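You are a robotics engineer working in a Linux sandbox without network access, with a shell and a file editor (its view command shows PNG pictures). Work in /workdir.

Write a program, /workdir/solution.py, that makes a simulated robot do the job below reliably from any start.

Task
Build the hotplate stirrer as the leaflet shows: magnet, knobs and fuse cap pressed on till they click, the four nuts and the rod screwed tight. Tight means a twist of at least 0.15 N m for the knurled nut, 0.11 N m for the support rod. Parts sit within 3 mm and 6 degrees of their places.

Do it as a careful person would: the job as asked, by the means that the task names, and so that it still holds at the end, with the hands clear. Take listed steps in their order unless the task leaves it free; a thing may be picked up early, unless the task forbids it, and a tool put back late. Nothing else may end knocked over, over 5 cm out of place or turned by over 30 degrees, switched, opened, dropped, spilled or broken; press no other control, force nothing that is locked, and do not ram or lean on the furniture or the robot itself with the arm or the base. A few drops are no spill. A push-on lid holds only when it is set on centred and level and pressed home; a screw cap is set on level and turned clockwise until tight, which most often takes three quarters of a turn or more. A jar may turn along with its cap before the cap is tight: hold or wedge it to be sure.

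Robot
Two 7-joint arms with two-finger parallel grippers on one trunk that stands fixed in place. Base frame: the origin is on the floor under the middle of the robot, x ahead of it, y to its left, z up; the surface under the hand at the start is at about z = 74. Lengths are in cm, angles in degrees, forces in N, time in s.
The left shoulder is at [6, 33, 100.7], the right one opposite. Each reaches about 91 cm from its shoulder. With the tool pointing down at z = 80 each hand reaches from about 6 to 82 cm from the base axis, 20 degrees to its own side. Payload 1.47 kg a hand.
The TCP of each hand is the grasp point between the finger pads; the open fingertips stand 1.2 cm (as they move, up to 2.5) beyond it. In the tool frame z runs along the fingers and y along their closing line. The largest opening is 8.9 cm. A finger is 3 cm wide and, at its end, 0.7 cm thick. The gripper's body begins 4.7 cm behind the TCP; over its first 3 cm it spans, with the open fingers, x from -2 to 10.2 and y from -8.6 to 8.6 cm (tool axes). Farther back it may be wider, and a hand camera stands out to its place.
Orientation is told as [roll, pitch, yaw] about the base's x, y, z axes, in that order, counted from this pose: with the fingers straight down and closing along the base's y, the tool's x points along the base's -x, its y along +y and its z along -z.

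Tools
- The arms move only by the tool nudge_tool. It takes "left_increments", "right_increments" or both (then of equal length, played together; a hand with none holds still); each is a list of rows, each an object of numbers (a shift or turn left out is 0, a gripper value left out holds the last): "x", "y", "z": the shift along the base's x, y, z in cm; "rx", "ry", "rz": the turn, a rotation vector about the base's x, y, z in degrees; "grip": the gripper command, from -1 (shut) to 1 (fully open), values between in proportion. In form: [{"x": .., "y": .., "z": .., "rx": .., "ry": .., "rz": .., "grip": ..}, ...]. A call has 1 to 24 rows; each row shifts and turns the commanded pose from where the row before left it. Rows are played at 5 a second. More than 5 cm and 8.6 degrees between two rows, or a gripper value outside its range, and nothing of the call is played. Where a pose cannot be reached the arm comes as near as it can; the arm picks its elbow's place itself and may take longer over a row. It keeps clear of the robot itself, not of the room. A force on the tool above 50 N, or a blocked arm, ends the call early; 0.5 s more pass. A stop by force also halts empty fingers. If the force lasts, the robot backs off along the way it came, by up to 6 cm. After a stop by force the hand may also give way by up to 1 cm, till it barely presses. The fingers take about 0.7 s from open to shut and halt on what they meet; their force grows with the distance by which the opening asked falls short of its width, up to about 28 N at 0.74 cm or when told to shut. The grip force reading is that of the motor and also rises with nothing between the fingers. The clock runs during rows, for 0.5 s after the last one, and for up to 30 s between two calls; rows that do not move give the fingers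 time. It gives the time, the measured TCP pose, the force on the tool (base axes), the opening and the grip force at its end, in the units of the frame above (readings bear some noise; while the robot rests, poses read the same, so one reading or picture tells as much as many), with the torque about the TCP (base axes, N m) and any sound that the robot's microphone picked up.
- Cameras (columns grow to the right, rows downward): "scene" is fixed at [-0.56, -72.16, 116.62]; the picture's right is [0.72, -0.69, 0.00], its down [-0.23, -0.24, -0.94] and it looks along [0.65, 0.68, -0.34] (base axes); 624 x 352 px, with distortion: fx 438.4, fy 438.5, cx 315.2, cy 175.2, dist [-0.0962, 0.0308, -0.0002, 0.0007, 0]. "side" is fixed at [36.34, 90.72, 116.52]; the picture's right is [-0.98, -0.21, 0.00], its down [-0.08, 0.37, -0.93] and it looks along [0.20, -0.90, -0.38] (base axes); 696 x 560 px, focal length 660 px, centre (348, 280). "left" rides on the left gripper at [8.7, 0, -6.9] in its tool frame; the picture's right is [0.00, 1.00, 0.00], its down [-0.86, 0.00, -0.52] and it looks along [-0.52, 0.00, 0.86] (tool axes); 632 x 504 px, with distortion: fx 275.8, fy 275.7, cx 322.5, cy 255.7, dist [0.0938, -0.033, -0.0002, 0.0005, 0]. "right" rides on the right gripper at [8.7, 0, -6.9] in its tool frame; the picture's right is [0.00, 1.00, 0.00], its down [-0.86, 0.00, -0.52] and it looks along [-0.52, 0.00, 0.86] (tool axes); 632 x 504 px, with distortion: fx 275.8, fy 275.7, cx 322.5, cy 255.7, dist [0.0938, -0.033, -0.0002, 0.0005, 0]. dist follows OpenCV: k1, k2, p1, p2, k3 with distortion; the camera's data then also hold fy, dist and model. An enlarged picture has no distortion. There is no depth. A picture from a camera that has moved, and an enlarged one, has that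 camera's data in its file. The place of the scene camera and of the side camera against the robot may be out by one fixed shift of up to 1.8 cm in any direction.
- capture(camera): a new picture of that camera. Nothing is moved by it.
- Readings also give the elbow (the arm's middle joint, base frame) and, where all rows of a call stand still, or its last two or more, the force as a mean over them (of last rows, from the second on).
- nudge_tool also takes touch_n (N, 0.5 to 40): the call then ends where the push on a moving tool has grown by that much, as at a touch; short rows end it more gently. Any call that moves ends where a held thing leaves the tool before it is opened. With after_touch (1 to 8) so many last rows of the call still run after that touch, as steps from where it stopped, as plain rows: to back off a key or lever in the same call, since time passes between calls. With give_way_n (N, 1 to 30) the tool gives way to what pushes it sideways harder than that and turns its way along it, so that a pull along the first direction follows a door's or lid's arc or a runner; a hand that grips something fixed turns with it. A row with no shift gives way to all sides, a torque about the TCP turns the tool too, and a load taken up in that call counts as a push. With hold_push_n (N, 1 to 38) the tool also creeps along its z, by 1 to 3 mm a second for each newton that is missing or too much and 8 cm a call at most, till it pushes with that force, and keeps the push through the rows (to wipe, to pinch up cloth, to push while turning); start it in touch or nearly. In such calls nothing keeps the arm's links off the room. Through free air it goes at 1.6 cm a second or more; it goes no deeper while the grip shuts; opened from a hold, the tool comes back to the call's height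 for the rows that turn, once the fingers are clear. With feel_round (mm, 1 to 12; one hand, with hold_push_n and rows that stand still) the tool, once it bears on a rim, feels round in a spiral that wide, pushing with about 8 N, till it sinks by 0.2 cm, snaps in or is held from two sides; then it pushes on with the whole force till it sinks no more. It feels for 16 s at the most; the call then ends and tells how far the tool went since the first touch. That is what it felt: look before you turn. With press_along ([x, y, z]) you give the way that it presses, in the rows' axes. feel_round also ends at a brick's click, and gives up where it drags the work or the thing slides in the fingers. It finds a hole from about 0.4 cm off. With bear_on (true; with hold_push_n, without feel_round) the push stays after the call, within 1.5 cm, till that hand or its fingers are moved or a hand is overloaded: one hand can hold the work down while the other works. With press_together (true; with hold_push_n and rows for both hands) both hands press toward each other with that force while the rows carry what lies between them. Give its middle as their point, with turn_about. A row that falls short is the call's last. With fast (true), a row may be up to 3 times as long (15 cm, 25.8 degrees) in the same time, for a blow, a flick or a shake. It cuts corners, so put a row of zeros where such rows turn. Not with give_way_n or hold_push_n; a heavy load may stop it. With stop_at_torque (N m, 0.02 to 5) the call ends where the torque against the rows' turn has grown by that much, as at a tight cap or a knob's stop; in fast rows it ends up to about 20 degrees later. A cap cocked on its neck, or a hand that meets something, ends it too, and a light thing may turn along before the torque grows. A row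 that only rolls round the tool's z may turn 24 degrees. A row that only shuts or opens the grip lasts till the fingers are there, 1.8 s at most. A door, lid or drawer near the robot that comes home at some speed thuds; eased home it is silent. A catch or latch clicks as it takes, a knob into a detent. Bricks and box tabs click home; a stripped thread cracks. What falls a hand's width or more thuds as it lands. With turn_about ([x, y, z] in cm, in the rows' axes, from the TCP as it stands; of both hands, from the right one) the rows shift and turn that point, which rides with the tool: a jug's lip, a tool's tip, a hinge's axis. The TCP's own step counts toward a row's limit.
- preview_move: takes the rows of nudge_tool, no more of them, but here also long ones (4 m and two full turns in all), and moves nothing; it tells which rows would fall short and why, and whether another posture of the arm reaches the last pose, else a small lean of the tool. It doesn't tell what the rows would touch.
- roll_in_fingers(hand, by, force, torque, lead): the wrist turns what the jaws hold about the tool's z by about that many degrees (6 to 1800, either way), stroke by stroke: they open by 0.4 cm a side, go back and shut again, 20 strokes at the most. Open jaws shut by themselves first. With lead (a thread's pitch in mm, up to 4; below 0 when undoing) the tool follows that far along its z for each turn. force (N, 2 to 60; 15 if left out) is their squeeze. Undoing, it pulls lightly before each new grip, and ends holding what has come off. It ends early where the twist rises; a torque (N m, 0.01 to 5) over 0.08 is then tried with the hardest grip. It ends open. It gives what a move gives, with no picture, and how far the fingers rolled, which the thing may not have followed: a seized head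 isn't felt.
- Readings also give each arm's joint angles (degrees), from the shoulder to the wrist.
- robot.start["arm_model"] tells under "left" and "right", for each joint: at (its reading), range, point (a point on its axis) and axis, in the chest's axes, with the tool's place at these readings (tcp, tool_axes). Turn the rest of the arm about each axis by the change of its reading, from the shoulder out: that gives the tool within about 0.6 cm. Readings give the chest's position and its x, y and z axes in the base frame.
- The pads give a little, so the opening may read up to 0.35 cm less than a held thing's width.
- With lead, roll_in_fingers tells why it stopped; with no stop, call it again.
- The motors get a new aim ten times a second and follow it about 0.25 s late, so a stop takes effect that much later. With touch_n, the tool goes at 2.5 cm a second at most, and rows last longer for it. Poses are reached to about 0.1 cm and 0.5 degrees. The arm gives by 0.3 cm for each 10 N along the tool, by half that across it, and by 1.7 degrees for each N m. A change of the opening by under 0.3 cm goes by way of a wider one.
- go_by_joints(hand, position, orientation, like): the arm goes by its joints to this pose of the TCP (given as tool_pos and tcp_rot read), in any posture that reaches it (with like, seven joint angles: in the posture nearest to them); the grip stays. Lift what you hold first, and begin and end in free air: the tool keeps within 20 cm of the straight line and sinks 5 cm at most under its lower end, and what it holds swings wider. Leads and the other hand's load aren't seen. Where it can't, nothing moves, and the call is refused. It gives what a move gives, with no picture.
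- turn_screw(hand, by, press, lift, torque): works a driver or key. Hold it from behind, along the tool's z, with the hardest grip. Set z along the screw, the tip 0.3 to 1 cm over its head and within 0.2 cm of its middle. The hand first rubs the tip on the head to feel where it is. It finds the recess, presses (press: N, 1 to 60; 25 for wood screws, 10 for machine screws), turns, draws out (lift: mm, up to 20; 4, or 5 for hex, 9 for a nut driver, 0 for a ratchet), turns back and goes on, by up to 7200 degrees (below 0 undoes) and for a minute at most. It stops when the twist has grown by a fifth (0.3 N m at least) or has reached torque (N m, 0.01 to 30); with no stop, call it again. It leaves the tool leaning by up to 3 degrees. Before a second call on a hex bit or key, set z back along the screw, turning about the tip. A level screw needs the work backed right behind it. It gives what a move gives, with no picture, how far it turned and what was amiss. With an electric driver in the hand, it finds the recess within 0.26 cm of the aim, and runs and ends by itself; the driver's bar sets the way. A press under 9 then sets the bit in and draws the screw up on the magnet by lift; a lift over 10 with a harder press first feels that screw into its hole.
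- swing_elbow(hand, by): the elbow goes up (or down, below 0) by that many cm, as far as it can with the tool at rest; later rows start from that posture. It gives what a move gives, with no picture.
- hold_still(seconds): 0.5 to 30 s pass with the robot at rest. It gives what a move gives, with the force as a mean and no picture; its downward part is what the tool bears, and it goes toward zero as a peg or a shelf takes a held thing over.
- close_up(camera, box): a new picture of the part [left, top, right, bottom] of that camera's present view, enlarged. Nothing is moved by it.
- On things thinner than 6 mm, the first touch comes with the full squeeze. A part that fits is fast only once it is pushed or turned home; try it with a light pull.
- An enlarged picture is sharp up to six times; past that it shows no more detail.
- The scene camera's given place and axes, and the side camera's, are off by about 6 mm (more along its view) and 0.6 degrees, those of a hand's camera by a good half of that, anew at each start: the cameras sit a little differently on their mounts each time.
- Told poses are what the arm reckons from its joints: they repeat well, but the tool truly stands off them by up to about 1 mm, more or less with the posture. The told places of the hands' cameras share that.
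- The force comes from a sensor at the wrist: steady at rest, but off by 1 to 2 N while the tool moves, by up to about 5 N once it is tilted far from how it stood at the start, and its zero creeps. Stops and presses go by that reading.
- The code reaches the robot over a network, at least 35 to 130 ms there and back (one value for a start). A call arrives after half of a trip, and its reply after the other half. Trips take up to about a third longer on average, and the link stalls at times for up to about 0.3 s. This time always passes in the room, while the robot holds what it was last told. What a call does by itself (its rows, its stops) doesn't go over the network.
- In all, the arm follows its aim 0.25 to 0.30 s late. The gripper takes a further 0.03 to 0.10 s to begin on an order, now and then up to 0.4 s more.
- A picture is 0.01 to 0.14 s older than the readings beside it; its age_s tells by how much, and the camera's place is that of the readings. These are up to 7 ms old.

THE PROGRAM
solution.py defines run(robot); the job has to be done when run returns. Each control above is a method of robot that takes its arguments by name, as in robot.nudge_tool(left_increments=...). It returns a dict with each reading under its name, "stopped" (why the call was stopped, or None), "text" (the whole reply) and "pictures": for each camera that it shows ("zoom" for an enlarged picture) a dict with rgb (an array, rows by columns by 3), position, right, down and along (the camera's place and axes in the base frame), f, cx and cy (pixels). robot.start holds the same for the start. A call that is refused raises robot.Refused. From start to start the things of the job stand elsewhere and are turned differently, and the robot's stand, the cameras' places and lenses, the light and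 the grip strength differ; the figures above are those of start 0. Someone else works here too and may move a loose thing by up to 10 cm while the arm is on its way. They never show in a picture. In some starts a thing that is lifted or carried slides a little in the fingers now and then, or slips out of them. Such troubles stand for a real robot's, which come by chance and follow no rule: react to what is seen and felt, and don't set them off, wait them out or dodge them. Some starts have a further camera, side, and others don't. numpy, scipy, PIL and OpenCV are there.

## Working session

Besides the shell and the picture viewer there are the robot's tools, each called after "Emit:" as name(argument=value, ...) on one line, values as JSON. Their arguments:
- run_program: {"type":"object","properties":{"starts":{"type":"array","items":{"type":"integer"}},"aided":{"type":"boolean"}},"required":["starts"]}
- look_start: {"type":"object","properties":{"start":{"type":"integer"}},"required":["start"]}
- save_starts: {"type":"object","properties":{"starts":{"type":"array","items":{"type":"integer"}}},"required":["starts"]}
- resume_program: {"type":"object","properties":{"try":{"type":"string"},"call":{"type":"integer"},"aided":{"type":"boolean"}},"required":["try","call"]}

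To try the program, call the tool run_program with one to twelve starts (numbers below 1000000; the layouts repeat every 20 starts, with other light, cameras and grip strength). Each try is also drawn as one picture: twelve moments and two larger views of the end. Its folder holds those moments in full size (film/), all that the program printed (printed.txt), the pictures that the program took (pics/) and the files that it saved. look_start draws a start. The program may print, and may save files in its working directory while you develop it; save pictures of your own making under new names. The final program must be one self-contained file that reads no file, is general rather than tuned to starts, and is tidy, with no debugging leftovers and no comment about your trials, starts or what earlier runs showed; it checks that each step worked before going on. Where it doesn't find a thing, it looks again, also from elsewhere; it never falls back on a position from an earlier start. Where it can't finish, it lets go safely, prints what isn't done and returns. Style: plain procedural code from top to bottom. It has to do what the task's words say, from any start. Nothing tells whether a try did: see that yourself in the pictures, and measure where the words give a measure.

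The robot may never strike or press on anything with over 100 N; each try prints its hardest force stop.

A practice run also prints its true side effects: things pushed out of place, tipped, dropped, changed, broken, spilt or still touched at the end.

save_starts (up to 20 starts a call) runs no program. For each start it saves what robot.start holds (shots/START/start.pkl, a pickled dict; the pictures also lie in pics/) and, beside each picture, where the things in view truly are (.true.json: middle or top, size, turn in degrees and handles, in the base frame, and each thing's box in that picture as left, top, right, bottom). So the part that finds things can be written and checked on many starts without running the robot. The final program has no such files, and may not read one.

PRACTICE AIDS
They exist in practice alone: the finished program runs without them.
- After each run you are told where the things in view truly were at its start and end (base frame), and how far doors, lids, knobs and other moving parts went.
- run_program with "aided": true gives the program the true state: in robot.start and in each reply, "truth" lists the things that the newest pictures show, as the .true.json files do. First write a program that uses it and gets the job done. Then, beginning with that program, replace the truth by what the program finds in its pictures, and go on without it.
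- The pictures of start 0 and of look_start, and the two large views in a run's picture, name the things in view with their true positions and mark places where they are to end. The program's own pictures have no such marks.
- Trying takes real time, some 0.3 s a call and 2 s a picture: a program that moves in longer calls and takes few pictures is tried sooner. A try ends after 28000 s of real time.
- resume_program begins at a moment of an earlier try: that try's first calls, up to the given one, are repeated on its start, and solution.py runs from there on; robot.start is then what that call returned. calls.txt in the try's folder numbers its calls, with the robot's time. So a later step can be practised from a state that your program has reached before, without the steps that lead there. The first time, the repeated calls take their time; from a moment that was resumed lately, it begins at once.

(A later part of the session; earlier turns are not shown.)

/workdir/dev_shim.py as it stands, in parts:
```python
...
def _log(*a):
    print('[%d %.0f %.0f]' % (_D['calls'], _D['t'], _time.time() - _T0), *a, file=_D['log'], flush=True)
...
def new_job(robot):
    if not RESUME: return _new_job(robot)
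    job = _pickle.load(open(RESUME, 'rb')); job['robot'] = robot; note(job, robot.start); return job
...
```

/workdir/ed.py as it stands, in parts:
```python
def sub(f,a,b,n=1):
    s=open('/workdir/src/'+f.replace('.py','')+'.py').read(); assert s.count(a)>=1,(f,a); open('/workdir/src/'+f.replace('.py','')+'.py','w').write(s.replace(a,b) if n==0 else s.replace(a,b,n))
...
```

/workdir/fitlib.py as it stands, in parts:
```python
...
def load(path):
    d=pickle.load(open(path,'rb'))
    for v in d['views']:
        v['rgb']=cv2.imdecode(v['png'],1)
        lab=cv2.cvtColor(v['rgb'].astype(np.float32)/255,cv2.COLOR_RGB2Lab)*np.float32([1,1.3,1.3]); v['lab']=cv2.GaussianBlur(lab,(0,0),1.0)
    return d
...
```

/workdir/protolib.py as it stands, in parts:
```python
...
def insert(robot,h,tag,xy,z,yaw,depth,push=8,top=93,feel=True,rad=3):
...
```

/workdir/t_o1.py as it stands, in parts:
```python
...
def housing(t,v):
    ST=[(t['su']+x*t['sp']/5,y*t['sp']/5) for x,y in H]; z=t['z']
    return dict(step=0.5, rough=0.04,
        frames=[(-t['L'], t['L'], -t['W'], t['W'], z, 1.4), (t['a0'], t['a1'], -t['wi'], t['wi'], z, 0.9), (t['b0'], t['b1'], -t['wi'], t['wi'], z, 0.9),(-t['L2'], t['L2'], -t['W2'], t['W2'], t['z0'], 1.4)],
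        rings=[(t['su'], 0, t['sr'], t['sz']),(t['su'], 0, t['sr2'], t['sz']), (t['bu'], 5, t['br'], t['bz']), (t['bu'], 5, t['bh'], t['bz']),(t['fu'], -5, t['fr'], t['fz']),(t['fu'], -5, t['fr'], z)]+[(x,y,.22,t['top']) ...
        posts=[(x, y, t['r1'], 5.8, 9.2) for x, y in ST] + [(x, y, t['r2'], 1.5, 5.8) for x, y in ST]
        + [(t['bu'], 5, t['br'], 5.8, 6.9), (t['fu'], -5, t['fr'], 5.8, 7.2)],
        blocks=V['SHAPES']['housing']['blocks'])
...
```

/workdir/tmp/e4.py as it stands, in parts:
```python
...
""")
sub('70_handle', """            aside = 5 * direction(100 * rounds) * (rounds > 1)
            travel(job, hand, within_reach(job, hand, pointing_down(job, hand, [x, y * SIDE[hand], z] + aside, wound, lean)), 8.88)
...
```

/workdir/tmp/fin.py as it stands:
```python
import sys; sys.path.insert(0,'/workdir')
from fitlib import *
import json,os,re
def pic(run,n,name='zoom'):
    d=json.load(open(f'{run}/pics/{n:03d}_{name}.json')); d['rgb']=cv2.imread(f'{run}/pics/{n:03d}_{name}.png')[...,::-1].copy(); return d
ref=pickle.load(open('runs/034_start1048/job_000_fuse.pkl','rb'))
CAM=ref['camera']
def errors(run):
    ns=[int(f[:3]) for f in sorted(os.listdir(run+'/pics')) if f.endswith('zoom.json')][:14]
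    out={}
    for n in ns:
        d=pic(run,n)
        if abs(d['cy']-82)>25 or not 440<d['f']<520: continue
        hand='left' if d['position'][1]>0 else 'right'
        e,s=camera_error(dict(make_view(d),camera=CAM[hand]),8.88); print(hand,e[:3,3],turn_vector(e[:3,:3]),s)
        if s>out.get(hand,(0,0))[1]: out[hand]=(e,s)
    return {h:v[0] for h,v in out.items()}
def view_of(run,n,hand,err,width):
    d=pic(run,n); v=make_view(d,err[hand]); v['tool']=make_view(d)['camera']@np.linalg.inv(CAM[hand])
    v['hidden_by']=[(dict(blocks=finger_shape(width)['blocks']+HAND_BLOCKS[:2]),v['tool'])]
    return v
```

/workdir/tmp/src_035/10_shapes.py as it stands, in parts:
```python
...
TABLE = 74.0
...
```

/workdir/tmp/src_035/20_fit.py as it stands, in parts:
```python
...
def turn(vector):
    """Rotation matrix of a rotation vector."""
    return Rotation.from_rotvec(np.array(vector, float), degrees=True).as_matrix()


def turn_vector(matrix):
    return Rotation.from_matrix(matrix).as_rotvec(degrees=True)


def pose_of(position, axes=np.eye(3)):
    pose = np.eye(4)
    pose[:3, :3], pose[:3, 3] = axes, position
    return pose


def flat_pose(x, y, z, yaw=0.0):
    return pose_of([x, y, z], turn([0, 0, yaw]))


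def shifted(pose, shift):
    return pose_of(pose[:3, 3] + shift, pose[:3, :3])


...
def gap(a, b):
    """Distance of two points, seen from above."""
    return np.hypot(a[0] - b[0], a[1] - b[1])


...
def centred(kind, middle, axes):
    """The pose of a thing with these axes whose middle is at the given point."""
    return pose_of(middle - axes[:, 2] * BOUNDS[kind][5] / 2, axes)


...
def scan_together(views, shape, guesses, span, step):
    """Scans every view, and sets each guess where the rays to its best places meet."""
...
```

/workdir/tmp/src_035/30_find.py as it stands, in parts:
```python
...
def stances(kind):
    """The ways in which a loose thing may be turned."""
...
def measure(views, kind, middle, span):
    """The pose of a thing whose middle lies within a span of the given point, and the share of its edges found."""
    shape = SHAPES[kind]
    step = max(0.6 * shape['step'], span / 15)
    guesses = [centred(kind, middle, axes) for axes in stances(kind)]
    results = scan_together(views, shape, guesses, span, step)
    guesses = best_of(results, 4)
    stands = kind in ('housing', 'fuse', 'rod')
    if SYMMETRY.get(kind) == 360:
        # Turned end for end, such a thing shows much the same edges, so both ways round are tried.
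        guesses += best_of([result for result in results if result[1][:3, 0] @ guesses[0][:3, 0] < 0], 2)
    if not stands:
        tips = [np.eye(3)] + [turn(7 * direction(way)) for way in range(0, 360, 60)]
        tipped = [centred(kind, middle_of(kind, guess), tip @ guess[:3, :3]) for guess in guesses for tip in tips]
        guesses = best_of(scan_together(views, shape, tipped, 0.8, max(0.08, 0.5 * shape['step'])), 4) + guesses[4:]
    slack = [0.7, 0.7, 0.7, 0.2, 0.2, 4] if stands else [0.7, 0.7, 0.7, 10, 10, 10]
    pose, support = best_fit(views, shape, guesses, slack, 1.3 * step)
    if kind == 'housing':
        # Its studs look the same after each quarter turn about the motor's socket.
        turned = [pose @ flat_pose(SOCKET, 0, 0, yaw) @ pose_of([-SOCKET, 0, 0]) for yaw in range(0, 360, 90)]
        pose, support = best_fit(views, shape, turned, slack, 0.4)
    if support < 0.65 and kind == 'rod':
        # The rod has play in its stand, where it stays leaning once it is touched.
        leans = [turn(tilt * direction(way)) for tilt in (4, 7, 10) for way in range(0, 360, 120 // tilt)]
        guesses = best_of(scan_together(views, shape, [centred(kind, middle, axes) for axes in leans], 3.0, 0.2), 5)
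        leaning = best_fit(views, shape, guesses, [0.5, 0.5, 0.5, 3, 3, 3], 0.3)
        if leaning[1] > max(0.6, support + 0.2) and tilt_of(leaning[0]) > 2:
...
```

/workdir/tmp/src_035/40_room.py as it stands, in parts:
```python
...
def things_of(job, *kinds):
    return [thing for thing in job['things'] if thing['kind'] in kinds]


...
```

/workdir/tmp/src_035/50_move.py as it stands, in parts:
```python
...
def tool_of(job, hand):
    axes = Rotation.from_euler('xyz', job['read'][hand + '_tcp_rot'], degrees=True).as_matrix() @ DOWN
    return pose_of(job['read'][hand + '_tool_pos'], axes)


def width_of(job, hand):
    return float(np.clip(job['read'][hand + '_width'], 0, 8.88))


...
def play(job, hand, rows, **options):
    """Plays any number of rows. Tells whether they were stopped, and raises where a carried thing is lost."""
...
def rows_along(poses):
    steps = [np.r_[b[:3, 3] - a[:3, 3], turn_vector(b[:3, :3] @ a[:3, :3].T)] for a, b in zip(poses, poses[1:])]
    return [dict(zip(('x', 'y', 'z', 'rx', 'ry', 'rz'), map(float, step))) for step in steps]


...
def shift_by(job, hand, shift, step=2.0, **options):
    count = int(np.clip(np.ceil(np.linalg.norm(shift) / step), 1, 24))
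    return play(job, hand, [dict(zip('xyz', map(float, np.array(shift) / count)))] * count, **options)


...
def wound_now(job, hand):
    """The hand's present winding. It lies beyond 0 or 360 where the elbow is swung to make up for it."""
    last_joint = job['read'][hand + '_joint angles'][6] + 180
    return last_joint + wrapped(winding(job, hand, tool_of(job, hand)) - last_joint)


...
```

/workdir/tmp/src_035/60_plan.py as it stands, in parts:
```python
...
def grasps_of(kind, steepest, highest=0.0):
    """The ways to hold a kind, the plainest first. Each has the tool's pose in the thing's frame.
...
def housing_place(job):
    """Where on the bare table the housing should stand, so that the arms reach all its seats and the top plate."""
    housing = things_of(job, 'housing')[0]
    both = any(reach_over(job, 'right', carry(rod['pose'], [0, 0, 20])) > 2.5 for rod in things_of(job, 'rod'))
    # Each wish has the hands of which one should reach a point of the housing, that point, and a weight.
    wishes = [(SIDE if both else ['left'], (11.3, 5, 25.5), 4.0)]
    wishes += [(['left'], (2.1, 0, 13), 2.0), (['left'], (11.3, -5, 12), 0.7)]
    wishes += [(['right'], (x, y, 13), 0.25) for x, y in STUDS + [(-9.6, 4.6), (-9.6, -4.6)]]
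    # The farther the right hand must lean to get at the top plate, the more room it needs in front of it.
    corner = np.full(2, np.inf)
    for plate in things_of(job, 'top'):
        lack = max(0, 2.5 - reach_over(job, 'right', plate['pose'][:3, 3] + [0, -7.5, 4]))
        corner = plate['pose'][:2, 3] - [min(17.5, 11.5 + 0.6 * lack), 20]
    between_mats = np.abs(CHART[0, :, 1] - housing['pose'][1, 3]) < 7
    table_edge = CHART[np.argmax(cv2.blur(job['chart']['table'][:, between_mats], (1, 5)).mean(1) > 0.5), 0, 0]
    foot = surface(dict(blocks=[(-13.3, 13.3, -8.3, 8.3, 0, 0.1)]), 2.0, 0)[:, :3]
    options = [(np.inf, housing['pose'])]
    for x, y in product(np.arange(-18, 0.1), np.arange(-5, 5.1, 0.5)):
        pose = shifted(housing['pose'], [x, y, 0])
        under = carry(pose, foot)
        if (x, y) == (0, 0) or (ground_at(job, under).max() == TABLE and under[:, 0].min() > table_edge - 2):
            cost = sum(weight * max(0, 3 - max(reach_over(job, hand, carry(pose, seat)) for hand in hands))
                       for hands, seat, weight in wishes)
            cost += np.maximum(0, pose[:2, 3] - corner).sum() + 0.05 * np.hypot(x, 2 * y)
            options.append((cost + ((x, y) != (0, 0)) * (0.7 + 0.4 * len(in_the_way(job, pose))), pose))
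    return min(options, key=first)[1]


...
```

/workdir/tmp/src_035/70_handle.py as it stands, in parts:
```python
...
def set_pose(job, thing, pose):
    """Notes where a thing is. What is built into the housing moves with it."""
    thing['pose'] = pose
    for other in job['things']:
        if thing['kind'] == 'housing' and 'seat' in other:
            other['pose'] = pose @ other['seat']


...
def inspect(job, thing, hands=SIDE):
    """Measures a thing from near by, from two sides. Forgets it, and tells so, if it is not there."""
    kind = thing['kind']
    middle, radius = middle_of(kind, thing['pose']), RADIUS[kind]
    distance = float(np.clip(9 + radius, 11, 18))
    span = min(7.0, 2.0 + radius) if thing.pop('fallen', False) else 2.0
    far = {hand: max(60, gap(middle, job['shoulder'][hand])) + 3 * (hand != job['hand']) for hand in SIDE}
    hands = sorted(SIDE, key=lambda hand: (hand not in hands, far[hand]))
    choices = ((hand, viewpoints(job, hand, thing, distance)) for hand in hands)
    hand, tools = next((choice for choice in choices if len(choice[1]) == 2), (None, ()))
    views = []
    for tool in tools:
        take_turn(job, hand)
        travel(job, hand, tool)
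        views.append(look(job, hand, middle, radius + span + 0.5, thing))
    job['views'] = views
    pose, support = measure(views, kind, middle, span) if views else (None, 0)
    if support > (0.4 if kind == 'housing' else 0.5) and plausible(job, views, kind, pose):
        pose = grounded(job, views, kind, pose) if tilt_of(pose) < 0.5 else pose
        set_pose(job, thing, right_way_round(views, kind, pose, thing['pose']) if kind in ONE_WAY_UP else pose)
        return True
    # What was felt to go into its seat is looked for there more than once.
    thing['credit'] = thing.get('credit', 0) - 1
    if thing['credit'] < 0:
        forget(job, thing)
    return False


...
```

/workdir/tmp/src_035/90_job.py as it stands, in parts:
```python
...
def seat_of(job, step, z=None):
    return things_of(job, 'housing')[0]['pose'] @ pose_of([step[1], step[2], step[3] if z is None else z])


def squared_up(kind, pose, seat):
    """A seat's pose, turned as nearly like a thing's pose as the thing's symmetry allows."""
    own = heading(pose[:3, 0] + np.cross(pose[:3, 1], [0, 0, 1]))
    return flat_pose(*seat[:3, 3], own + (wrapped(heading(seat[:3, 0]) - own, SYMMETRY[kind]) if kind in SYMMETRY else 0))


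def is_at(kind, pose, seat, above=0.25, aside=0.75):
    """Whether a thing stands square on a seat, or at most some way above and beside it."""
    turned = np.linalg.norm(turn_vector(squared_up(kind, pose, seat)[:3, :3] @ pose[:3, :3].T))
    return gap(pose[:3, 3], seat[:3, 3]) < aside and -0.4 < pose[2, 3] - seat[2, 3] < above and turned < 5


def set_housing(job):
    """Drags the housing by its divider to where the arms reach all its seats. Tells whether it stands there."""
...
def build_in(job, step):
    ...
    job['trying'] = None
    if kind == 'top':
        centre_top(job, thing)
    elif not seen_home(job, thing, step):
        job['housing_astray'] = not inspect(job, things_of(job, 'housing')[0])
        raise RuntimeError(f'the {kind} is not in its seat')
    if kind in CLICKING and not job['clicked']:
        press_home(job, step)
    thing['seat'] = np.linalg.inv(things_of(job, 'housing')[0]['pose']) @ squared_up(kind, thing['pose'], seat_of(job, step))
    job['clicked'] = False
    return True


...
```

```bash
cd /workdir; sed -n 832,862p runs/035_start1068/calls.txt | tr '\n' ';'; echo; cat mk.sh; cat tmp/x_rod_short.py | head -60; ls runs/034_start1048/ | tail -12; ls runs | tail -40 | tr '\n' ' '; cat dev*.py 2>/dev/null | head -80
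```

```text
832 1513.9 s close_up;833 1515.6 s nudge_tool;834 1516.5 s nudge_tool;835 1517.3 s nudge_tool;836 1521.7 s nudge_tool;837 1522.5 s nudge_tool;838 1523.7 s nudge_tool;839 1525.3 s nudge_tool;840 1530.9 s nudge_tool;841 1532.3 s nudge_tool;842 1533.3 s nudge_tool;843 1533.3 s close_up;844 1533.4 s close_up;845 1534.7 s nudge_tool;846 1535.5 s nudge_tool;847 1536.3 s nudge_tool;848 1537.4 s nudge_tool;849 1538.2 s nudge_tool;850 1539.0 s nudge_tool;851 1539.8 s nudge_tool;852 1542.3 s nudge_tool;853 1544.0 s nudge_tool;854 1549.5 s nudge_tool;855 1552.7 s nudge_tool;856 1554.1 s nudge_tool;857 1557.5 s nudge_tool;858 1558.3 s nudge_tool;859 1559.3 s nudge_tool;860 1560.3 s nudge_tool;861 1561.7 s nudge_tool;862 1564.0 s nudge_tool;
#!/bin/bash
# usage: [CAP=secs] [X=extra.py] mk.sh 'python expr of steps' [resume.pkl]   (dev build)   |   mk.sh final
cd /workdir
if [ "$1" = final ]; then cat src/*.py > solution.py; else
{ cat src/*.py dev_shim.py; echo "RESUME = '$2'"; echo "CAP = ${CAP:-2300}"; echo "def pick_steps(robot, S):"; echo "    return $1"; [ -n "$X" ] && cat $X; } > solution.py; fi
python3 -m py_compile solution.py && python3 -m pyflakes solution.py 2>/dev/null; wc -l solution.py
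def _run(robot):
    job = new_job(robot); job['housing_astray'] = False
    fetch(job, 'housing'); inspect(job, things_of(job, 'housing')[0], [OTHER[job['hand']]])
    rod = fetch(job, 'rod')
    move = plan(job, rod, grasps_of('rod', 0), [(0, p) for p in like_poses('rod', rod['pose'])])
    pick(job, rod, move); lift(job)
    goal = within_reach(job, move['hand'], pointing_down(job, move['hand'], carry(seat_of(job, STEPS[-1]), [0, 0, 19.5]), winding(job, move['hand'], move['take'])))
    for n in range(5):
        try:
            if n == 0: put_in(job, STEPS[-1], goal)
            recover(job)
            rod = fetch(job, 'rod')
            if tilt_of(rod['pose']) < 20: _log('UPRIGHT', rod['pose'][:3, 3], tilt_of(rod['pose'])); break
            stand_up(job, rod)
        except RuntimeError as e: _log('TROUBLE', e)
        except LookupError as e: _log('LOST', e); break
job_469_spacer.pkl
job_516_heater.pkl
job_541_nut.pkl
job_647_nut.pkl
job_715_nut.pkl
job_785_nut.pkl
job_854_top.pkl
job_894_rod.pkl
pics
printed.txt
solution.py
trace.txt
032_start104 032_start107 032_start108 032_start125 032_start126 032_start129 032_start130 032_start151 033_start101 033_start102 033_start103 033_start104 033_start107 033_start125 033_start126 033_start129 034_start1042 034_start1044 034_start1047 034_start1048 034_start1049 034_start1051 034_start1053 034_start1055 034_start1056 034_start1057 034_start1058 034_start1059 035_start1060 035_start1061 035_start1063 035_start1065 035_start1066 035_start1067 035_start1068 035_start1070 035_start1072 035_start1073 035_start1074 035_start1075 

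# ======== development shim (not part of the final program)
import time as _time, pickle as _pickle, os as _os, sys as _sys
np.set_printoptions(precision=2, suppress=True, linewidth=220)
_T0 = _time.time(); _D = dict(calls=0, t=0.0, n=0, log=open('trace.txt', 'w'), truth={})
_NAME = {'housing':'hotplate housing','top':'white top plate','board':'circuit board','panel':'control panel','motor':'stirrer motor','magnet':'ring magnet','red knob':'red knob','blue knob':'blue knob','cap':'fuse cap','spacer':'ceramic spacer','shield':'heat shield','heater':'heater plate','fuse':'fuse'}
def _log(*a):
    print('[%d %.0f %.0f]' % (_D['calls'], _D['t'], _time.time() - _T0), *a, file=_D['log'], flush=True)
class _Robot:
    def __init__(self, robot): self.r = robot; self.start = robot.start; self.Refused = robot.Refused
    def __getattr__(self, name):
        def call(**kw):
            try: reply = getattr(self.r, name)(**kw)
            except self.r.Refused as e:
                _log('REFUSED', name, e); raise
            if reply.get('time_s', 0) > CAP: raise KeyError('robot time cap')
            _D['calls'] += 1; _D['t'] = reply.get('time_s', _D['t'])
            if 'truth' in reply: _D['truth'] = reply['truth']
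            extra = [l[:170] for l in reply['text'].split('\n') if not l.startswith(('left', 'right', 'time', 'chest', 'stopped', 'stops so'))]
            if name != 'close_up':
                hs = [h for h in ('left', 'right') if h + '_increments' in kw or kw.get('hand') == h]
                n = len(kw.get(hs[0] + '_increments', [])) if hs else 0
                opts = {k: (np.round(v, 1).tolist() if isinstance(v, list) else v) for k, v in kw.items() if not k.endswith('increments') and k not in ('press_along', 'like')}
                _log('   .', name[:5], n, opts or '', *['%s %s %s F%s T%s w%.2f/%.0f q%s' % (h[0], reply[h + '_tool_pos'], reply[h + '_tcp_rot'], reply.get(h + '_mean force', reply[h + '_ft_force']), reply[h + '_torque'], reply[h + '_width'], reply[h + '_finger_force'], [round(q) for q in reply[h + '_joint angles']]) for h in hs], (reply['stopped'] or '')[:90], extra or '')
            return reply
        return call
def _pp(kind, pose):
    return '%s yaw %.1f tilt %.1f' % (middle_of(kind, pose), heading(pose[:3, 0]), tilt_of(pose))
def _kind(shape): return next((k for k, s in SHAPES.items() if s is shape), None)
def _draw(view, shape, pose):
    im = (255 * (view['rgb'] / 255.) ** .7).astype(np.uint8)
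    P, N, _ = visible_edges(view, shape, pose)
    if len(P) >= 3:
        off, cl = nearest_edges(view, P, N, shape['rough']); px, sc = project(view, P)
        for p, o, c, s in zip(px, off, cl, sc):
            cv2.circle(im, tuple(int(v) for v in np.round(p * 8)), 11, (0, 255, 0) if c > .5 and abs(o) < 1.3 * max(shape['rough'], .8 / s) else (255, 0, 255), -1, cv2.LINE_AA, 3)
    return cv2.resize(im, (474, 378), interpolation=cv2.INTER_AREA)
def _report(tag, views, kind, guess, pose, support, extra=None):
    _D['n'] += 1
    tr = [t for t in _D['truth'] if t['name'] == _NAME.get(kind)]
    tr = min(tr, key=lambda t: gap(t['centre'], middle_of(kind, pose))) if tr else None
    _log(tag, '#%d' % _D['n'], kind, _pp(kind, pose), 'support %.2f' % support, 'moved', middle_of(kind, pose) - guess, ('TRUE %s %.0f T%.0f' % (tr['centre'], wrapped(tr['yaw'] + 90), tr['tilt'])) if tr else '')
    _os.makedirs('fits', exist_ok=True)
    cv2.imwrite('fits/%03d_%s_%s.jpg' % (_D['n'], tag, kind.replace(' ', '')), np.hstack([_draw(v, SHAPES[kind], pose) for v in views])[..., ::-1])
    slim = [dict({k: v[k] for k in ('camera', 'f', 'centre', 'hidden_by', 'tool')}, png=cv2.imencode('.jpg', v['rgb'], [cv2.IMWRITE_JPEG_QUALITY, 96])[1]) for v in views]
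    _pickle.dump(dict(tag=tag, kind=kind, views=slim, guess=guess, pose=pose, support=support, truth=tr, extra=extra), open('fits/%03d.pkl' % _D['n'], 'wb'))
_fit, _measure = fit, measure
def fit(views, shape, guess, slack, reach=0.3, axes=np.eye(3)):
    pose, support = _fit(views, shape, guess, slack, reach, axes); who = _sys._getframe(1).f_code.co_name
    if who in ('check_hold', 'seen_home', 'lower_plate', 'track_housing', 'off_centre'):
        _report(who, views, _kind(shape), middle_of(_kind(shape), guess), pose, support, (guess, slack, reach, axes))
    return pose, support
_best_fit = best_fit
def best_fit(views, shape, guesses, slack, reach):
    pose, support = _best_fit(views, shape, guesses, slack, reach)
    if _sys._getframe(1).f_code.co_name == 'track_housing':
        _log('   other', _pp('housing', pose), 'support %.2f' % support)
    return pose, support
def measure(views, kind, middle, span):
    pose, support = _measure(views, kind, middle, span)
    if _sys._getframe(1).f_code.co_name == 'inspect': _report('inspect', views, kind, middle, pose, support)
    return pose, support
def _wrap(name, after=None):
    inner = globals()[name]
    def outer(job, *a, **k):
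        t0 = _time.process_time()
        if not after: _log(name, *[x['kind'] if isinstance(x, dict) and 'kind' in x else x for x in a if isinstance(x, (str, tuple)) or (isinstance(x, dict) and 'kind' in x)])
        try: out = inner(job, *a, **k)
        except Exception as e:
            if name in ('build_in', 'set_housing', 'recover'): _log('TROUBLE in', name, repr(e))
            raise
        if after: _log(name, after(job, out, *a), 'cpu %.1f' % (_time.process_time() - t0))
        return out
    globals()[name] = outer
for _n in ('pick', 'lift', 'put_in', 'set_down', 'let_go', 'screw_down', 'press_home', 'recover', 'build_in', 'set_housing', 'carry_top', 'ease', 'set_aside', 'tighten_nut', 'tighten_rod', 'nudge_top', 'forget'): _wrap(_n)
_wrap('off_centre', lambda job, out, *a: out)
_wrap('plan', lambda job, m, *a: m and '%s cost %.1f lean %.0f drop %.2f take %s w%.0f put %s w%.0f' % (m['hand'], m['cost'], 180 - tilt_of(m['grasp']['pose']), m['grasp']['drop'], m['take'][:3, 3], winding(job, m['hand'], m['take']), m['put'][:3, 3], winding(job, m['hand'], m['put'])))
_wrap('survey', lambda job, out: ' '.join('%s(%.0f,%.0f)' % (t['kind'], *t['pose'][:2, 3]) for t in job['things'] if 'seat' not in t) + ' calibrated %s' % job['calibrated'])
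_wrap('housing_place', lambda job, out: out[:2, 3] - things_of(job, 'housing')[0]['pose'][:2, 3])
```

```bash
cd /workdir; for r in runs/035_start10{60,61,63,65,66,67,70,72,73,74}; do python - $r <<'E'
import sys
L=[l.split() for l in open(sys.argv[1]+'/calls.txt') if l[0].isdigit()]
idx=[i for i in range(1,len(L)) if L[i][3]=='close_up' and L[i-1][3]=='close_up'][-1]
print(sys.argv[1],[round(float(L[i][1])-float(L[i-1][1]),1) for i in range(idx+1,idx+14)])
E
done; python - runs/035_start1068 <<'E'
import sys
L=[l.split() for l in open(sys.argv[1]+'/calls.txt') if l[0].isdigit()]
idx=[i for i in range(1,len(L)) if L[i][3]=='close_up' and L[i-1][3]=='close_up' and i<870][-1]
print(sys.argv[1],L[idx],[round(float(L[i][1])-float(L[i-1][1]),1) for i in range(idx+1,idx+14)])
E
grep -n "hold_push" runs/034_start1048/trace.txt | tail -2; n=$(grep -n "hold_push" runs/034_start1048/trace.txt | tail -1 | cut -d: -f1); sed -n "$((n-8)),$((n+8))p" runs/034_start1048/trace.txt | cut -c1-260
```

```text
runs/035_start1060 [1.4, 0.9, 0.9, 1.1, 0.9, 2.8, 1.7, 8.4, 3.3, 1.5, 3.6, 0.9, 1.1]
runs/035_start1061 [1.3, 0.9, 0.8, 1.0, 0.8, 0.8, 0.9, 2.8, 1.6, 5.6, 3.4, 1.8, 3.5]
runs/035_start1063 [1.4, 0.9, 0.8, 1.1, 2.8, 1.7, 5.5, 3.9, 1.9, 3.4, 0.9, 1.2, 4.7]
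runs/035_start1065 [1.5, 0.8, 0.9, 1.0, 0.8, 0.9, 0.9, 2.8, 1.6, 5.6, 3.9, 1.5, 3.5]
runs/035_start1066 [1.4, 0.8, 1.0, 0.9, 0.9, 0.8, 2.8, 1.6, 5.6, 3.2, 1.5, 3.4, 0.8]
runs/035_start1067 [1.3, 1.0, 1.0, 0.7, 2.6, 1.6, 4.5, 1.0, 1.0, 3.0, 1.0, 3.6, 0.8]
runs/035_start1070 [1.3, 0.8, 0.8, 1.0, 0.8, 0.8, 2.7, 1.6, 9.1, 3.3, 1.8, 3.4, 0.8]
runs/035_start1072 [1.3, 0.9, 1.0, 0.8, 0.8, 0.8, 2.7, 1.6, 9.5, 2.9, 1.0, 3.6, 0.8]
runs/035_start1073 [1.2, 0.8, 0.8, 1.0, 0.8, 0.8, 0.8, 2.7, 1.6, 8.7, 3.0, 1.4, 3.4]
runs/035_start1074 [1.3, 1.0, 2.9, 1.6, 7.1, 3.4, 2.3, 3.4, 0.9, 1.0, 4.2, 1.3, 3.4]
runs/035_start1068 ['844', '1533.4', 's', 'close_up'] [1.3, 0.8, 0.8, 1.1, 0.8, 0.8, 0.8, 2.5, 1.7, 5.5, 3.2, 1.4, 3.4]
1058:[884 1562 3469]    . nudge 14 {'hold_push_n': 16, 'press_together': True, 'turn_about': [-0.2, 8.4, -1.3]} l [55.44, 10.31, 84.01] [7.1, 8.7, -173.0] F[0.2, 14.0, -1.2] T[0.25, 0.05, 0.02] w0.00/20 q[49, 19, -26, 121, 18, 32, 18] r [57.03, -6.33, 83.77] [-11.2, 28.5, -174.4] F[0.6, -17.3, 0.8] T[-0.21, -0.02, -0.03] w0.00/23 q[42, 20, -11, 129, 32, 2, -7]  
1102:[921 1617 3580]    . nudge 5 {'hold_push_n': 4} l [65.29, 8.09, 99.14] [-0.1, -0.3, -73.9] F[-0.28, 0.25, 2.05] T[0.08, 0.01, -0.01] w0.97/28 q[46, 42, -42, 61, 27, 85, 116]  
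[913 1608 3555]    . nudge 1  l [65.25, 8.08, 100.81] [-0.2, 0.2, -73.9] F[0.2, -0.1, -2.2] T[0.04, 0.04, -0.01] w0.97/28 q[44, 43, -42, 56, 27, 89, 117]  
[914 1608 3556]    . nudge 1  l [65.23, 8.07, 100.86] [0.3, -0.3, -73.9] F[0.0, -0.3, -2.3] T[0.07, 0.02, 0.0] w0.97/27 q[45, 42, -42, 58, 27, 88, 117]  
[915 1610 3558]    . nudge 1  l [65.18, 8.03, 100.87] [-0.2, 0.2, -73.9] F[0.0, -0.3, -2.2] T[0.07, 0.01, 0.0] w0.97/28 q[45, 43, -42, 57, 27, 89, 117]  
[916 1611 3560]    . nudge 2 {'touch_n': 4} l [65.26, 8.15, 100.1] [-0.3, -0.3, -73.9] F[0.3, 0.0, -2.1] T[0.01, 0.05, -0.01] w0.97/28 q[45, 43, -42, 59, 27, 87, 117]  
[917 1611 3561]    . nudge 1  l [65.24, 8.06, 100.04] [0.3, 0.2, -73.9] F[0.2, 0.0, -2.0] T[0.04, 0.03, 0.0] w0.97/27 q[46, 42, -42, 59, 26, 87, 117]  
[918 1612 3563]    . nudge 1  l [65.21, 8.03, 100.18] [-0.2, 0.2, -73.9] F[0.2, -0.1, -2.2] T[0.03, 0.03, 0.0] w0.97/28 q[45, 43, -42, 58, 27, 88, 117]  
[919 1613 3565]    . nudge 1  l [65.17, 8.06, 100.1] [-0.3, -0.3, -73.9] F[0.3, -0.1, -2.2] T[0.05, 0.06, -0.01] w0.97/28 q[45, 42, -42, 59, 27, 87, 117]  
[920 1616 3572]    . nudge 11 {'touch_n': 2.5} l [65.28, 8.09, 99.14] [-0.2, -0.3, -73.9] F[1.0, -0.1, -1.2] T[0.07, 0.0, 0.0] w0.97/28 q[46, 42, -42, 61, 27, 85, 116] stopped in row 10 (left hand): the force on the tool changed by as much as was asked; the  
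[921 1617 3580]    . nudge 5 {'hold_push_n': 4} l [65.29, 8.09, 99.14] [-0.1, -0.3, -73.9] F[-0.28, 0.25, 2.05] T[0.08, 0.01, -0.01] w0.97/28 q[46, 42, -42, 61, 27, 85, 116]  
[921 1617 3580] screw_down
[921 1617 3580] free_windings (339, 15) cpu 0.1
[922 1624 3609]    . nudge 24 {'stop_at_torque': 0.06} l [65.26, 8.01, 99.05] [-0.2, -0.5, 94.3] F[-0.4, 3.0, 1.0] T[0.07, 0.07, 0.01] w0.97/28 q[28, 37, -9, 62, 5, 82, -65]  
[923 1627 3623]    . nudge 12 {'stop_at_torque': 0.06} l [65.21, 8.06, 99.02] [0.1, -0.3, -2.3] F[1.8, 2.2, 1.5] T[0.07, 0.03, 0.01] w0.97/28 q[20, 36, 6, 63, -4, 81, -158]  
[924 1629 3629]    . nudge 1  l [65.22, 8.06, 99.01] [0.1, -0.3, -2.4] F[0.23, 0.07, -0.56] T[0.02, 0.04, -0.01] w1.72/0 q[19, 36, 6, 63, -4, 81, -158]  
[925 1632 3635]    . nudge 14  l [65.11, 8.01, 98.89] [-0.1, -0.5, -43.0] F[0.4, 0.0, -0.5] T[0.03, 0.06, 0.0] w1.72/0 q[48, 43, -45, 62, 29, 85, 146]  
[926 1633 3636]    . nudge 1  l [65.29, 7.92, 99.13] [-0.2, 0.4, -43.3] F[0.3, -0.2, -0.7] T[0.06, 0.05, -0.01] w1.72/0 q[47, 44, -44, 59, 29, 87, 146]  
[927 1634 3641]    . nudge 1  l [65.34, 7.97, 99.11] [0.0, 0.4, -43.2] F[1.67, 0.59, -0.69] T[0.06, -0.01, 0.0] w1.01/28 q[47, 44, -44, 59, 29, 87, 146]  
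```

```bash
cd /workdir; sed -n 80,140p dev_shim.py; for r in runs/034_*; do n=$(grep -n "hold_push" $r/trace.txt | tail -1 | cut -d: -f1); sed -n "$((n-2)),$((n+4))p" $r/trace.txt | grep nudge | awk '{$1=$2=$3=$4="";print}' | cut -c1-170 | sed 's/T\[.*//' ; echo; done 2>/dev/null | head -80
```

```text
_wrap('housing_place', lambda job, out: out[:2, 3] - things_of(job, 'housing')[0]['pose'][:2, 3])
_wrap('helping_pose', lambda job, out, *a: '%s z%s x%s' % (out[:3, 3], out[:3, 2], out[:3, 0]))
_wrap('free_windings', lambda job, out, *a: out)
_wrap('plate_way', lambda job, out, *a: ' '.join('%s %s z%s x%s' % (h, o[:3, 3], o[:3, 2], o[:3, 0]) for h, o in out[1].items()))
_persevere, _new_job, _run = persevere, new_job, run
def persevere(job, step):
    _pickle.dump({k: v for k, v in job.items() if k not in ('robot', 'views')}, open('job_%03d_%s.pkl' % (_D['calls'], step[0].replace(' ', '')), 'wb'))
    _persevere(job, step)
    _log('DONE', step[0])
def new_job(robot):
    if not RESUME: return _new_job(robot)
    job = _pickle.load(open(RESUME, 'rb')); job['robot'] = robot; note(job, robot.start); return job
def run(robot):
    global STEPS
    STEPS = pick_steps(robot, STEPS)
    try: _run(_Robot(robot))
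    finally: print('robot time %.0f, real %.0f, cpu %.0f, calls %d, MB %d' % (_D['t'], _time.time() - _T0, _time.process_time(), _D['calls'], __import__('resource').getrusage(0).ru_maxrss / 1024))
    nudge 1 l [61.97, 6.05, 100.13] [-0.1, -0.7, -67.6] F[-0.8, 0.0, -1.8] 
    nudge 11 {'touch_n': 2.5} l [62.02, 6.0, 99.09] [0.0, -0.7, -67.6] F[-0.4, -0.5, -2.8] 
    nudge 5 {'hold_push_n': 4} l [62.01, 6.01, 99.09] [0.1, -0.9, -67.6] F[-0.34, -1.52, 2.31] 
    nudge 24 {'stop_at_torque': 0.06} l [62.11, 5.78, 99.04] [-0.1, -0.9, 100.8] F[-2.4, 2.5, 2.4] 
    nudge 13 {'stop_at_torque': 0.06} l [61.95, 5.92, 99.03] [-0.2, -0.8, -3.2] F[1.5, 1.1, 2.7] 

    nudge 1 l [53.93, 1.34, 100.13] [0.0, 0.1, -78.5] F[1.2, 0.0, -0.6] 
    nudge 11 {'touch_n': 2.5} l [54.01, 1.33, 99.4] [0.0, 0.1, -78.5] F[1.1, -0.1, 0.1] 
    nudge 5 {'hold_push_n': 4} l [54.1, 1.51, 99.19] [0.2, 0.0, -78.3] F[3.39, 0.7, 0.43] 
    nudge 24 {'stop_at_torque': 0.06} l [54.12, 1.33, 99.09] [0.1, -0.4, 89.3] F[2.4, 2.2, 3.0] 
    nudge 13 {'stop_at_torque': 0.06} l [54.05, 1.41, 99.03] [0.3, -0.1, -14.4] F[2.5, 3.8, 3.2] 

    nudge 1 r [65.67, -15.59, 87.29] [-0.1, -15.0, -16.4] F[-0.7, 0.0, -0.5] 
    nudge 24 {'touch_n': 2.5} r [65.73, -15.62, 84.5] [-0.1, -15.0, -16.4] F[-0.9, 0.1, 1.7] 
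    nudge 5 {'hold_push_n': 4} r [65.75, -15.61, 84.5] [0.0, -15.1, -16.5] F[-1.68, -0.15, 3.83] 
    nudge 1 r [65.72, -15.62, 84.49] [-0.1, -15.0, -16.4] F[-0.69, 0.2, 0.15] 
    nudge 5 r [64.64, -15.33, 88.08] [0.0, -15.0, -16.4] F[-0.9, 0.1, 0.1] 

    nudge 1 l [65.17, 8.06, 100.1] [-0.3, -0.3, -73.9] F[0.3, -0.1, -2.2] 
    nudge 11 {'touch_n': 2.5} l [65.28, 8.09, 99.14] [-0.2, -0.3, -73.9] F[1.0, -0.1, -1.2] 
    nudge 5 {'hold_push_n': 4} l [65.29, 8.09, 99.14] [-0.1, -0.3, -73.9] F[-0.28, 0.25, 2.05] 
    nudge 24 {'stop_at_torque': 0.06} l [65.26, 8.01, 99.05] [-0.2, -0.5, 94.3] F[-0.4, 3.0, 1.0] 
    nudge 12 {'stop_at_torque': 0.06} l [65.21, 8.06, 99.02] [0.1, -0.3, -2.3] F[1.8, 2.2, 1.5] 

    nudge 1 l [60.18, 7.69, 100.17] [0.3, 0.0, -67.9] F[-0.1, 0.2, -1.0] 
    nudge 11 {'touch_n': 2.5} l [60.25, 7.69, 99.11] [0.2, 0.0, -67.9] F[-0.5, 0.2, -1.5] 
    nudge 5 {'hold_push_n': 4} l [60.26, 7.68, 99.11] [0.2, 0.0, -67.9] F[-1.38, 0.75, 2.61] 
    nudge 24 {'stop_at_torque': 0.06} l [60.31, 7.52, 99.01] [0.2, 0.1, 99.8] F[-0.6, -0.1, 3.5] 
    nudge 13 {'stop_at_torque': 0.06} l [60.2, 7.61, 99.01] [0.1, 0.1, -4.0] F[-0.4, 0.7, 1.1] 

    nudge 1 l [55.15, 12.64, 100.06] [0.1, -0.4, -73.3] F[0.5, -0.8, -1.6] 
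    nudge 11 {'touch_n': 2.5} l [55.24, 12.65, 99.11] [0.1, -0.4, -73.3] F[1.0, -1.3, -2.4] 
    nudge 5 {'hold_push_n': 4} l [55.22, 12.66, 99.11] [0.3, -0.5, -73.3] F[1.62, -1.33, 2.42] 
    nudge 24 {'stop_at_torque': 0.06} l [55.28, 12.55, 99.05] [0.3, -0.6, 94.8] F[-4.3, 0.5, 4.7] 
    nudge 12 {'stop_at_torque': 0.06} l [55.2, 12.58, 99.01] [0.1, -0.5, -1.1] F[0.1, 1.2, 2.4] 

    nudge 1 l [44.94, 0.03, 86.85] [0.0, -3.5, 5.9] F[-0.3, -0.3, 0.5] 
    nudge 24 {'touch_n': 2.5} l [44.93, 0.03, 86.85] [0.1, -3.5, 5.9] F[-0.4, 0.3, 0.6] 
    nudge 5 {'hold_push_n': 4, 'feel_round': 3} l [44.57, 0.33, 84.61] [0.0, -3.0, 5.9] F[-0.6, 0.35, 3.11] 
    nudge 1 l [44.57, 0.33, 84.6] [0.0, -3.0, 5.9] F[-0.17, 0.21, 0.2] 
    nudge 5 l [44.34, 0.3, 88.61] [0.0, -3.0, 5.9] F[-0.2, 0.0, -0.2] 

    nudge 1 l [62.32, 7.75, 100.08] [-0.1, -0.8, -66.8] F[-0.5, 0.2, -1.5] 
    nudge 11 {'touch_n': 2.5} l [62.38, 7.65, 99.09] [0.0, -0.9, -66.8] F[1.9, -1.9, -2.5] 
    nudge 5 {'hold_push_n': 4} l [62.39, 7.65, 99.09] [0.0, -1.0, -66.8] F[0.4, -1.49, 2.33] 
    nudge 24 {'stop_at_torque': 0.06} l [62.39, 7.59, 99.0] [-0.3, -1.1, 101.7] F[-2.1, 3.8, 3.9] 
    nudge 13 {'stop_at_torque': 0.06} l [62.35, 7.63, 98.95] [-0.1, -1.2, -2.5] F[3.2, 0.2, 0.9] 

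    nudge 1 l [62.56, 6.66, 100.11] [-0.2, -1.0, -68.9] F[-0.2, -0.5, -1.9] 
    nudge 11 {'touch_n': 2.5} l [62.65, 6.59, 99.14] [-0.1, -1.0, -69.0] F[0.1, -1.4, -2.5] 
    nudge 5 {'hold_push_n': 4} l [62.64, 6.59, 99.13] [0.0, -1.0, -69.0] F[1.0, -2.31, 2.14] 
    nudge 24 {'stop_at_torque': 0.06} l [62.71, 6.44, 99.01] [0.0, -0.9, 99.2] F[-5.3, 1.9, 4.2] 
    nudge 13 {'stop_at_torque': 0.06} l [62.6, 6.53, 98.97] [-0.2, -0.9, -4.8] F[1.5, 1.1, 2.2] 

    nudge 1 r [57.57, -3.61, 100.09] [-0.2, -0.3, -10.8] F[-0.6, -0.4, -1.5] 
    nudge 11 {'touch_n': 2.5} r [57.6, -3.59, 99.08] [-0.1, -0.3, -10.8] F[0.1, 0.1, -1.9] 
    nudge 5 {'hold_push_n': 4} r [57.6, -3.58, 99.07] [-0.1, -0.4, -10.8] F[-0.64, -0.5, 2.38] 
    nudge 24 {'stop_at_torque': 0.06} r [57.77, -3.64, 99.02] [-0.2, -0.2, 157.5] F[-0.7, 0.5, 2.6] 
    nudge 13 {'stop_at_torque': 0.06} r [57.65, -3.69, 98.97] [0.0, -0.5, 53.2] F[1.5, 2.3, 2.0] 

    nudge 1 l [61.64, 6.76, 100.07] [0.3, -0.3, -71.7] F[-1.5, 0.2, -1.6] 
    nudge 11 {'touch_n': 2.5} l [61.74, 6.86, 99.09] [0.2, -0.3, -71.6] F[2.3, 0.9, -2.7] 
    nudge 5 {'hold_push_n': 4} l [61.74, 6.85, 99.09] [0.3, -0.3, -71.7] F[0.75, 1.72, 2.33] 
    nudge 24 {'stop_at_torque': 0.06} l [61.8, 6.68, 98.99] [0.0, -0.6, 96.5] F[-4.8, 4.2, 3.7] 
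    nudge 13 {'stop_at_torque': 0.06} l [61.64, 6.76, 98.95] [0.1, -0.5, -7.7] F[-0.2, 2.9, 2.1] 

    nudge 1 l [63.84, 6.32, 100.15] [-0.3, -0.2, -68.2] F[-0.1, 0.3, -1.5] 
    nudge 11 {'touch_n': 2.5} l [63.8, 6.18, 99.1] [-0.3, -0.3, -68.2] F[0.0, -2.1, -2.3] 
    nudge 5 {'hold_push_n': 4} l [63.8, 6.19, 99.1] [-0.3, -0.5, -68.2] F[-1.02, -2.9, 1.81] 
    nudge 24 {'stop_at_torque': 0.06} l [63.83, 5.9, 99.01] [-0.5, -0.5, 100.1] F[-0.8, 1.9, 2.9] 
    nudge 13 {'stop_at_torque': 0.06} l [63.67, 6.09, 98.96] [-0.4, -0.8, -4.1] F[4.4, -2.7, 0.8] 
```

```bash
cd /workdir; python - <<'E'
import sys; sys.path.insert(0,'/workdir')
from ed import *
sub('30_find','''def measure(views, kind, middle, span):
    """The pose of a thing whose middle lies within a span of the given point, and the share of its edges found."""
''','''def measure(views, kind, middle, span, facing=None):
    """The pose of a thing whose middle lies within a span of the given point, and the share of its edges found.

    facing, where it is known, is about the way that the thing's x points.
    """
''')
sub('30_find','''    guesses = [centred(kind, middle, axes) for axes in stances(kind)]
    results = scan_together(views, shape, guesses, span, step)
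''','''    guesses = [centred(kind, middle, axes) for axes in stances(kind) if facing is None or axes[:, 0] @ facing > 0.9]
    results = scan_together(views, shape, guesses, span, step)
''')
sub('30_find','''    if kind == 'housing':
        # Its studs''','''    if kind == 'housing' and facing is None:
        # Its studs''')
sub('70_handle','''    pose, support = measure(views, kind, middle, span) if views else (None, 0)
''','''    # Once the housing is built over, too little of it shows to tell its front from its rear.
    facing = thing['pose'][:3, 0] if kind == 'housing' and any('seat' in other for other in job['things']) else None
    pose, support = measure(views, kind, middle, span, facing) if views else (None, 0)
''')
sub('90_job','''    thing['seat'] = np.linalg.inv(things_of(job, 'housing')[0]['pose']) @ squared_up(kind, thing['pose'], seat_of(job, step))
    job['clicked'] = False
''','''    housing = things_of(job, 'housing')[0]
    thing['seat'] = np.linalg.inv(housing['pose']) @ squared_up(kind, thing['pose'], seat_of(job, step))
    job['clicked'], housing['credit'] = False, 3
''')
sub('90_job','''    turned = np.linalg.norm(turn_vector(squared_up(kind, pose, seat)[:3, :3] @ pose[:3, :3].T))
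    return gap(pose[:3, 3], seat[:3, 3]) < aside and -0.4 < pose[2, 3] - seat[2, 3] < above and turned < 5
''','''    turned = np.linalg.norm(turn_vector(squared_up(kind, pose, seat)[:3, :3] @ pose[:3, :3].T))
    # A spacer is loose on its stud, so one that is seen well down on it is home.
    slack = 3 if kind == 'spacer' else 1
    return gap(pose[:3, 3], seat[:3, 3]) < aside and -0.4 < (pose[2, 3] - seat[2, 3]) / slack < above and turned < 5 * slack
''')
E
sed -i 's/^def measure(views, kind, middle, span):/def measure(views, kind, middle, span, facing=None):/; s/_measure(views, kind, middle, span)/_measure(views, kind, middle, span, facing)/' dev_shim.py
grep -n "def stances" -A14 src/30_find.py; grep -n "inspect(job\|credit" src/*.py
cat > tmp/x_r68.py <<'E'
def _prepare(robot):
    job = new_job(robot); job['housing_astray'] = False; job['hand'] = 'left'
    job['camera_error'] = _pickle.load(open('/workdir/tmp/err68.pkl', 'rb'))
    set_pose(job, things_of(job, 'housing')[0], flat_pose(55.75, 3.0, TABLE, 5.6))
    rod = things_of(job, 'rod')[0]
    tool = tool_of(job, 'left')
    rod['pose'] = flat_pose(66.42, 9.2, tool[2, 3] - 18.5)
    job['held'] = dict(hand='left', thing=rod, pose=np.linalg.inv(tool) @ rod['pose'], width=width_of(job, 'left'), origin=flat_pose(59.2, 17.5, 74.6))
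    _log('tool', tool[:3, 3], 'wound', wound_now(job, 'left'), job['read']['left_ft_force'])
    return job, rod
def _pull(job):
    for rise in (0.1, 0.1, 0.1, 0.1, 0.1):
        play(job, 'left', [dict(z=rise), {}, {}])
    play(job, 'left', [dict(z=-0.1)] * 5)
def _stroke(job, **options):
    tool, foot = tool_of(job, 'left'), job['held']['thing']['pose'][:3, 3]
    angles = np.arange(0, max(9, (wound_now(job, 'left') - 15)), 8)
    poses = [pose_of(foot, turn([0, 0, -angle])) @ shifted(tool, -foot - [0, 0, 0.125 * angle / 360]) for angle in angles]
    play(job, 'left', rows_along(poses), stop_at_torque=0.06, **options)
    return poses
def _run(robot):
    job, rod = _prepare(robot)
    shift_by(job, 'left', [0, 0, -1.25], 0.12, touch_n=2.5)
    play(job, 'left', [{}] * 5, hold_push_n=4, press_along=[0, 0, -1])
    _stroke(job)
    _pull(job)
E
python - <<'E'
exec(open('/workdir/tmp/fin.py').read())
err=errors('runs/035_start1068'); pickle.dump(err,open('tmp/err68.pkl','wb'))
print(np.linalg.inv(grasps_of('rod',0)[0]['pose'])[:3,3])
j=pickle.load(open('runs/034_start1048/job_894_rod.pkl','rb')); print([(t['kind'],'seat' in t) for t in j['things']])
E
X=tmp/x_r68.py CAP=9000 ./mk.sh S /workdir/runs/034_start1048/job_894_rod.pkl
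```

```text
144:def stances(kind):
145-    """The ways in which a loose thing may be turned."""
146-    if kind in SYMMETRY:
147-        return [turn([0, 0, yaw]) for yaw in range(0, SYMMETRY[kind], 4)]
148-    steepest = 0 if kind in ('fuse', 'rod') else 36 if kind in ('motor', 'magnet') else 90
149-    return [turn([0, 0, way]) @ turn([0, tilt, 0]) for tilt in range(0, steepest + 1, 18)
150-            for way in np.linspace(0, 360, max(1, int(20 * np.sin(np.radians(tilt)))), endpoint=False)]
151-
152-
153-def measure(views, kind, middle, span, facing=None):
154-    """The pose of a thing whose middle lies within a span of the given point, and the share of its edges found.
155-
156-    facing, where it is known, is about the way that the thing's x points.
157-    """
158-    shape = SHAPES[kind]
src/70_handle.py:93:def inspect(job, thing, hands=SIDE):
src/70_handle.py:117:    thing['credit'] = thing.get('credit', 0) - 1
src/70_handle.py:118:    if thing['credit'] < 0:
src/70_handle.py:133:            elif inspect(job, thing):
src/70_handle.py:135:            elif thing['credit'] >= 0:
src/70_handle.py:178:    thing.update(felt=True, credit=0)
src/80_top.py:114:        if gap(start[:3, 3], seat[:3, 3]) > 15 and inspect(job, heater):
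src/80_top.py:189:        if not inspect(job, plate):
src/90_job.py:56:        return inspect(job, housing, [OTHER[job['hand']]]) and off_by(pose, housing['pose']) < 2
src/90_job.py:60:        if not inspect(job, thing):
src/90_job.py:127:            or (inspect(job, thing) and is_at(kind, thing['pose'], seat)))
src/90_job.py:158:        thing['credit'] = 2
src/90_job.py:163:        job['housing_astray'] = not inspect(job, things_of(job, 'housing')[0])
src/90_job.py:169:    job['clicked'], housing['credit'] = False, 3
left [ 0.53  0.27 -0.2 ] [0.02 0.2  0.33] 0.98253244
right [-0.07 -0.16  0.73] [-0.1   0.18  0.53] 0.983871
[-0.    0.   18.53]
[('plates mat', False), ('parts mat', False), ('tray', False), ('tray', False), ('leaflet', False), ('housing', False), ('top', True), ('shield', True), ('heater', True), ('rod', False), ('fuse', True), ('board', True), ('panel', True), ('magnet', True), ('motor', True), ('red knob', True), ('blue knob', True), ('nut', True), ('nut', True), ('nut', True), ('nut', True), ('spacer', True), ('spacer', True), ('spacer', True), ('cap', True), ('spacer', True)]
2180 solution.py
```

Emit:
resume_program(try="035_start1068", call=851)

```text
start 1068: the program ran to its end; ended at 1561 s after 10 calls; force stops 0; side effects: hp rod is still touched; picture: runs/036_start1068/film.png
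truly, at the start (base frame, cm): hotplate housing middle [57.8, 2.6, 78.7], turned -84.0 degrees; stirrer motor middle [67.2, -16.7, 76.6], turned -76.0 degrees; circuit board middle [66.8, -41.2, 76.9], turned -72.0 degrees; control panel middle [85.7, -32.3, 75.0], turned -102.0 degrees; fuse middle [61.0, 25.5, 76.2], turned -90.0 degrees; heat shield middle [56.5, 38.5, 76.7], turned -90.0 degrees; ceramic spacer middle [74.6, 7.5, 75.0], turned 82.0 degrees; ceramic spacer middle [77.5, -25.9, 75.6], turned 136.0 degrees; ceramic spacer middle [56.9, -23.9, 75.6], turned -70.0 degrees; ceramic spacer middle [45.7, -18.4, 75.0], turned 158.0 degrees; heater plate middle [73.5, 38.5, 76.9], turned -90.0 degrees; white top plate middle [73.5, 21.5, 77.4], turned -90.0 degrees; ring magnet middle [75.7, -16.9, 75.1], turned 119.0 degrees; red knob middle [82.6, -16.6, 75.2], turned 78.0 degrees; blue knob middle [49.2, -32.9, 75.5], turned 147.0 degrees; fuse cap middle [46.9, 27.5, 75.0], turned -81.0 degrees
truly, at the end (base frame, cm): hotplate housing middle [55.8, 2.9, 78.7], turned -84.0 degrees; stirrer motor middle [58.0, 3.2, 77.4], turned -46.0 degrees; circuit board middle [46.8, 1.9, 79.5], turned -84.0 degrees; control panel middle [46.9, 2.0, 80.5], turned -84.0 degrees; fuse middle [67.6, -0.9, 81.4], turned -99.0 degrees; heat shield middle [57.9, 3.1, 80.3], turned -84.0 degrees; ceramic spacer middle [52.5, 7.6, 81.0], turned 53.0 degrees; ceramic spacer middle [53.5, -2.3, 81.0], turned 60.0 degrees; ceramic spacer middle [63.5, -1.3, 81.0], turned -46.0 degrees; ceramic spacer middle [62.4, 8.6, 81.0], turned 171.0 degrees; heater plate middle [58.0, 3.1, 82.7], turned -84.0 degrees; white top plate middle [57.9, 3.2, 82.6], turned -84.0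 degrees; ring magnet middle [58.0, 3.2, 79.1], turned 131.0 degrees; red knob middle [45.7, 6.4, 81.1], turned 116.0 degrees; blue knob middle [46.7, -2.7, 81.1], turned 121.0 degrees; fuse cap middle [67.6, -0.9, 82.5], turned 69.0 degrees
robot time 1560, real 3111, cpu 2, calls 10, MB 85
```

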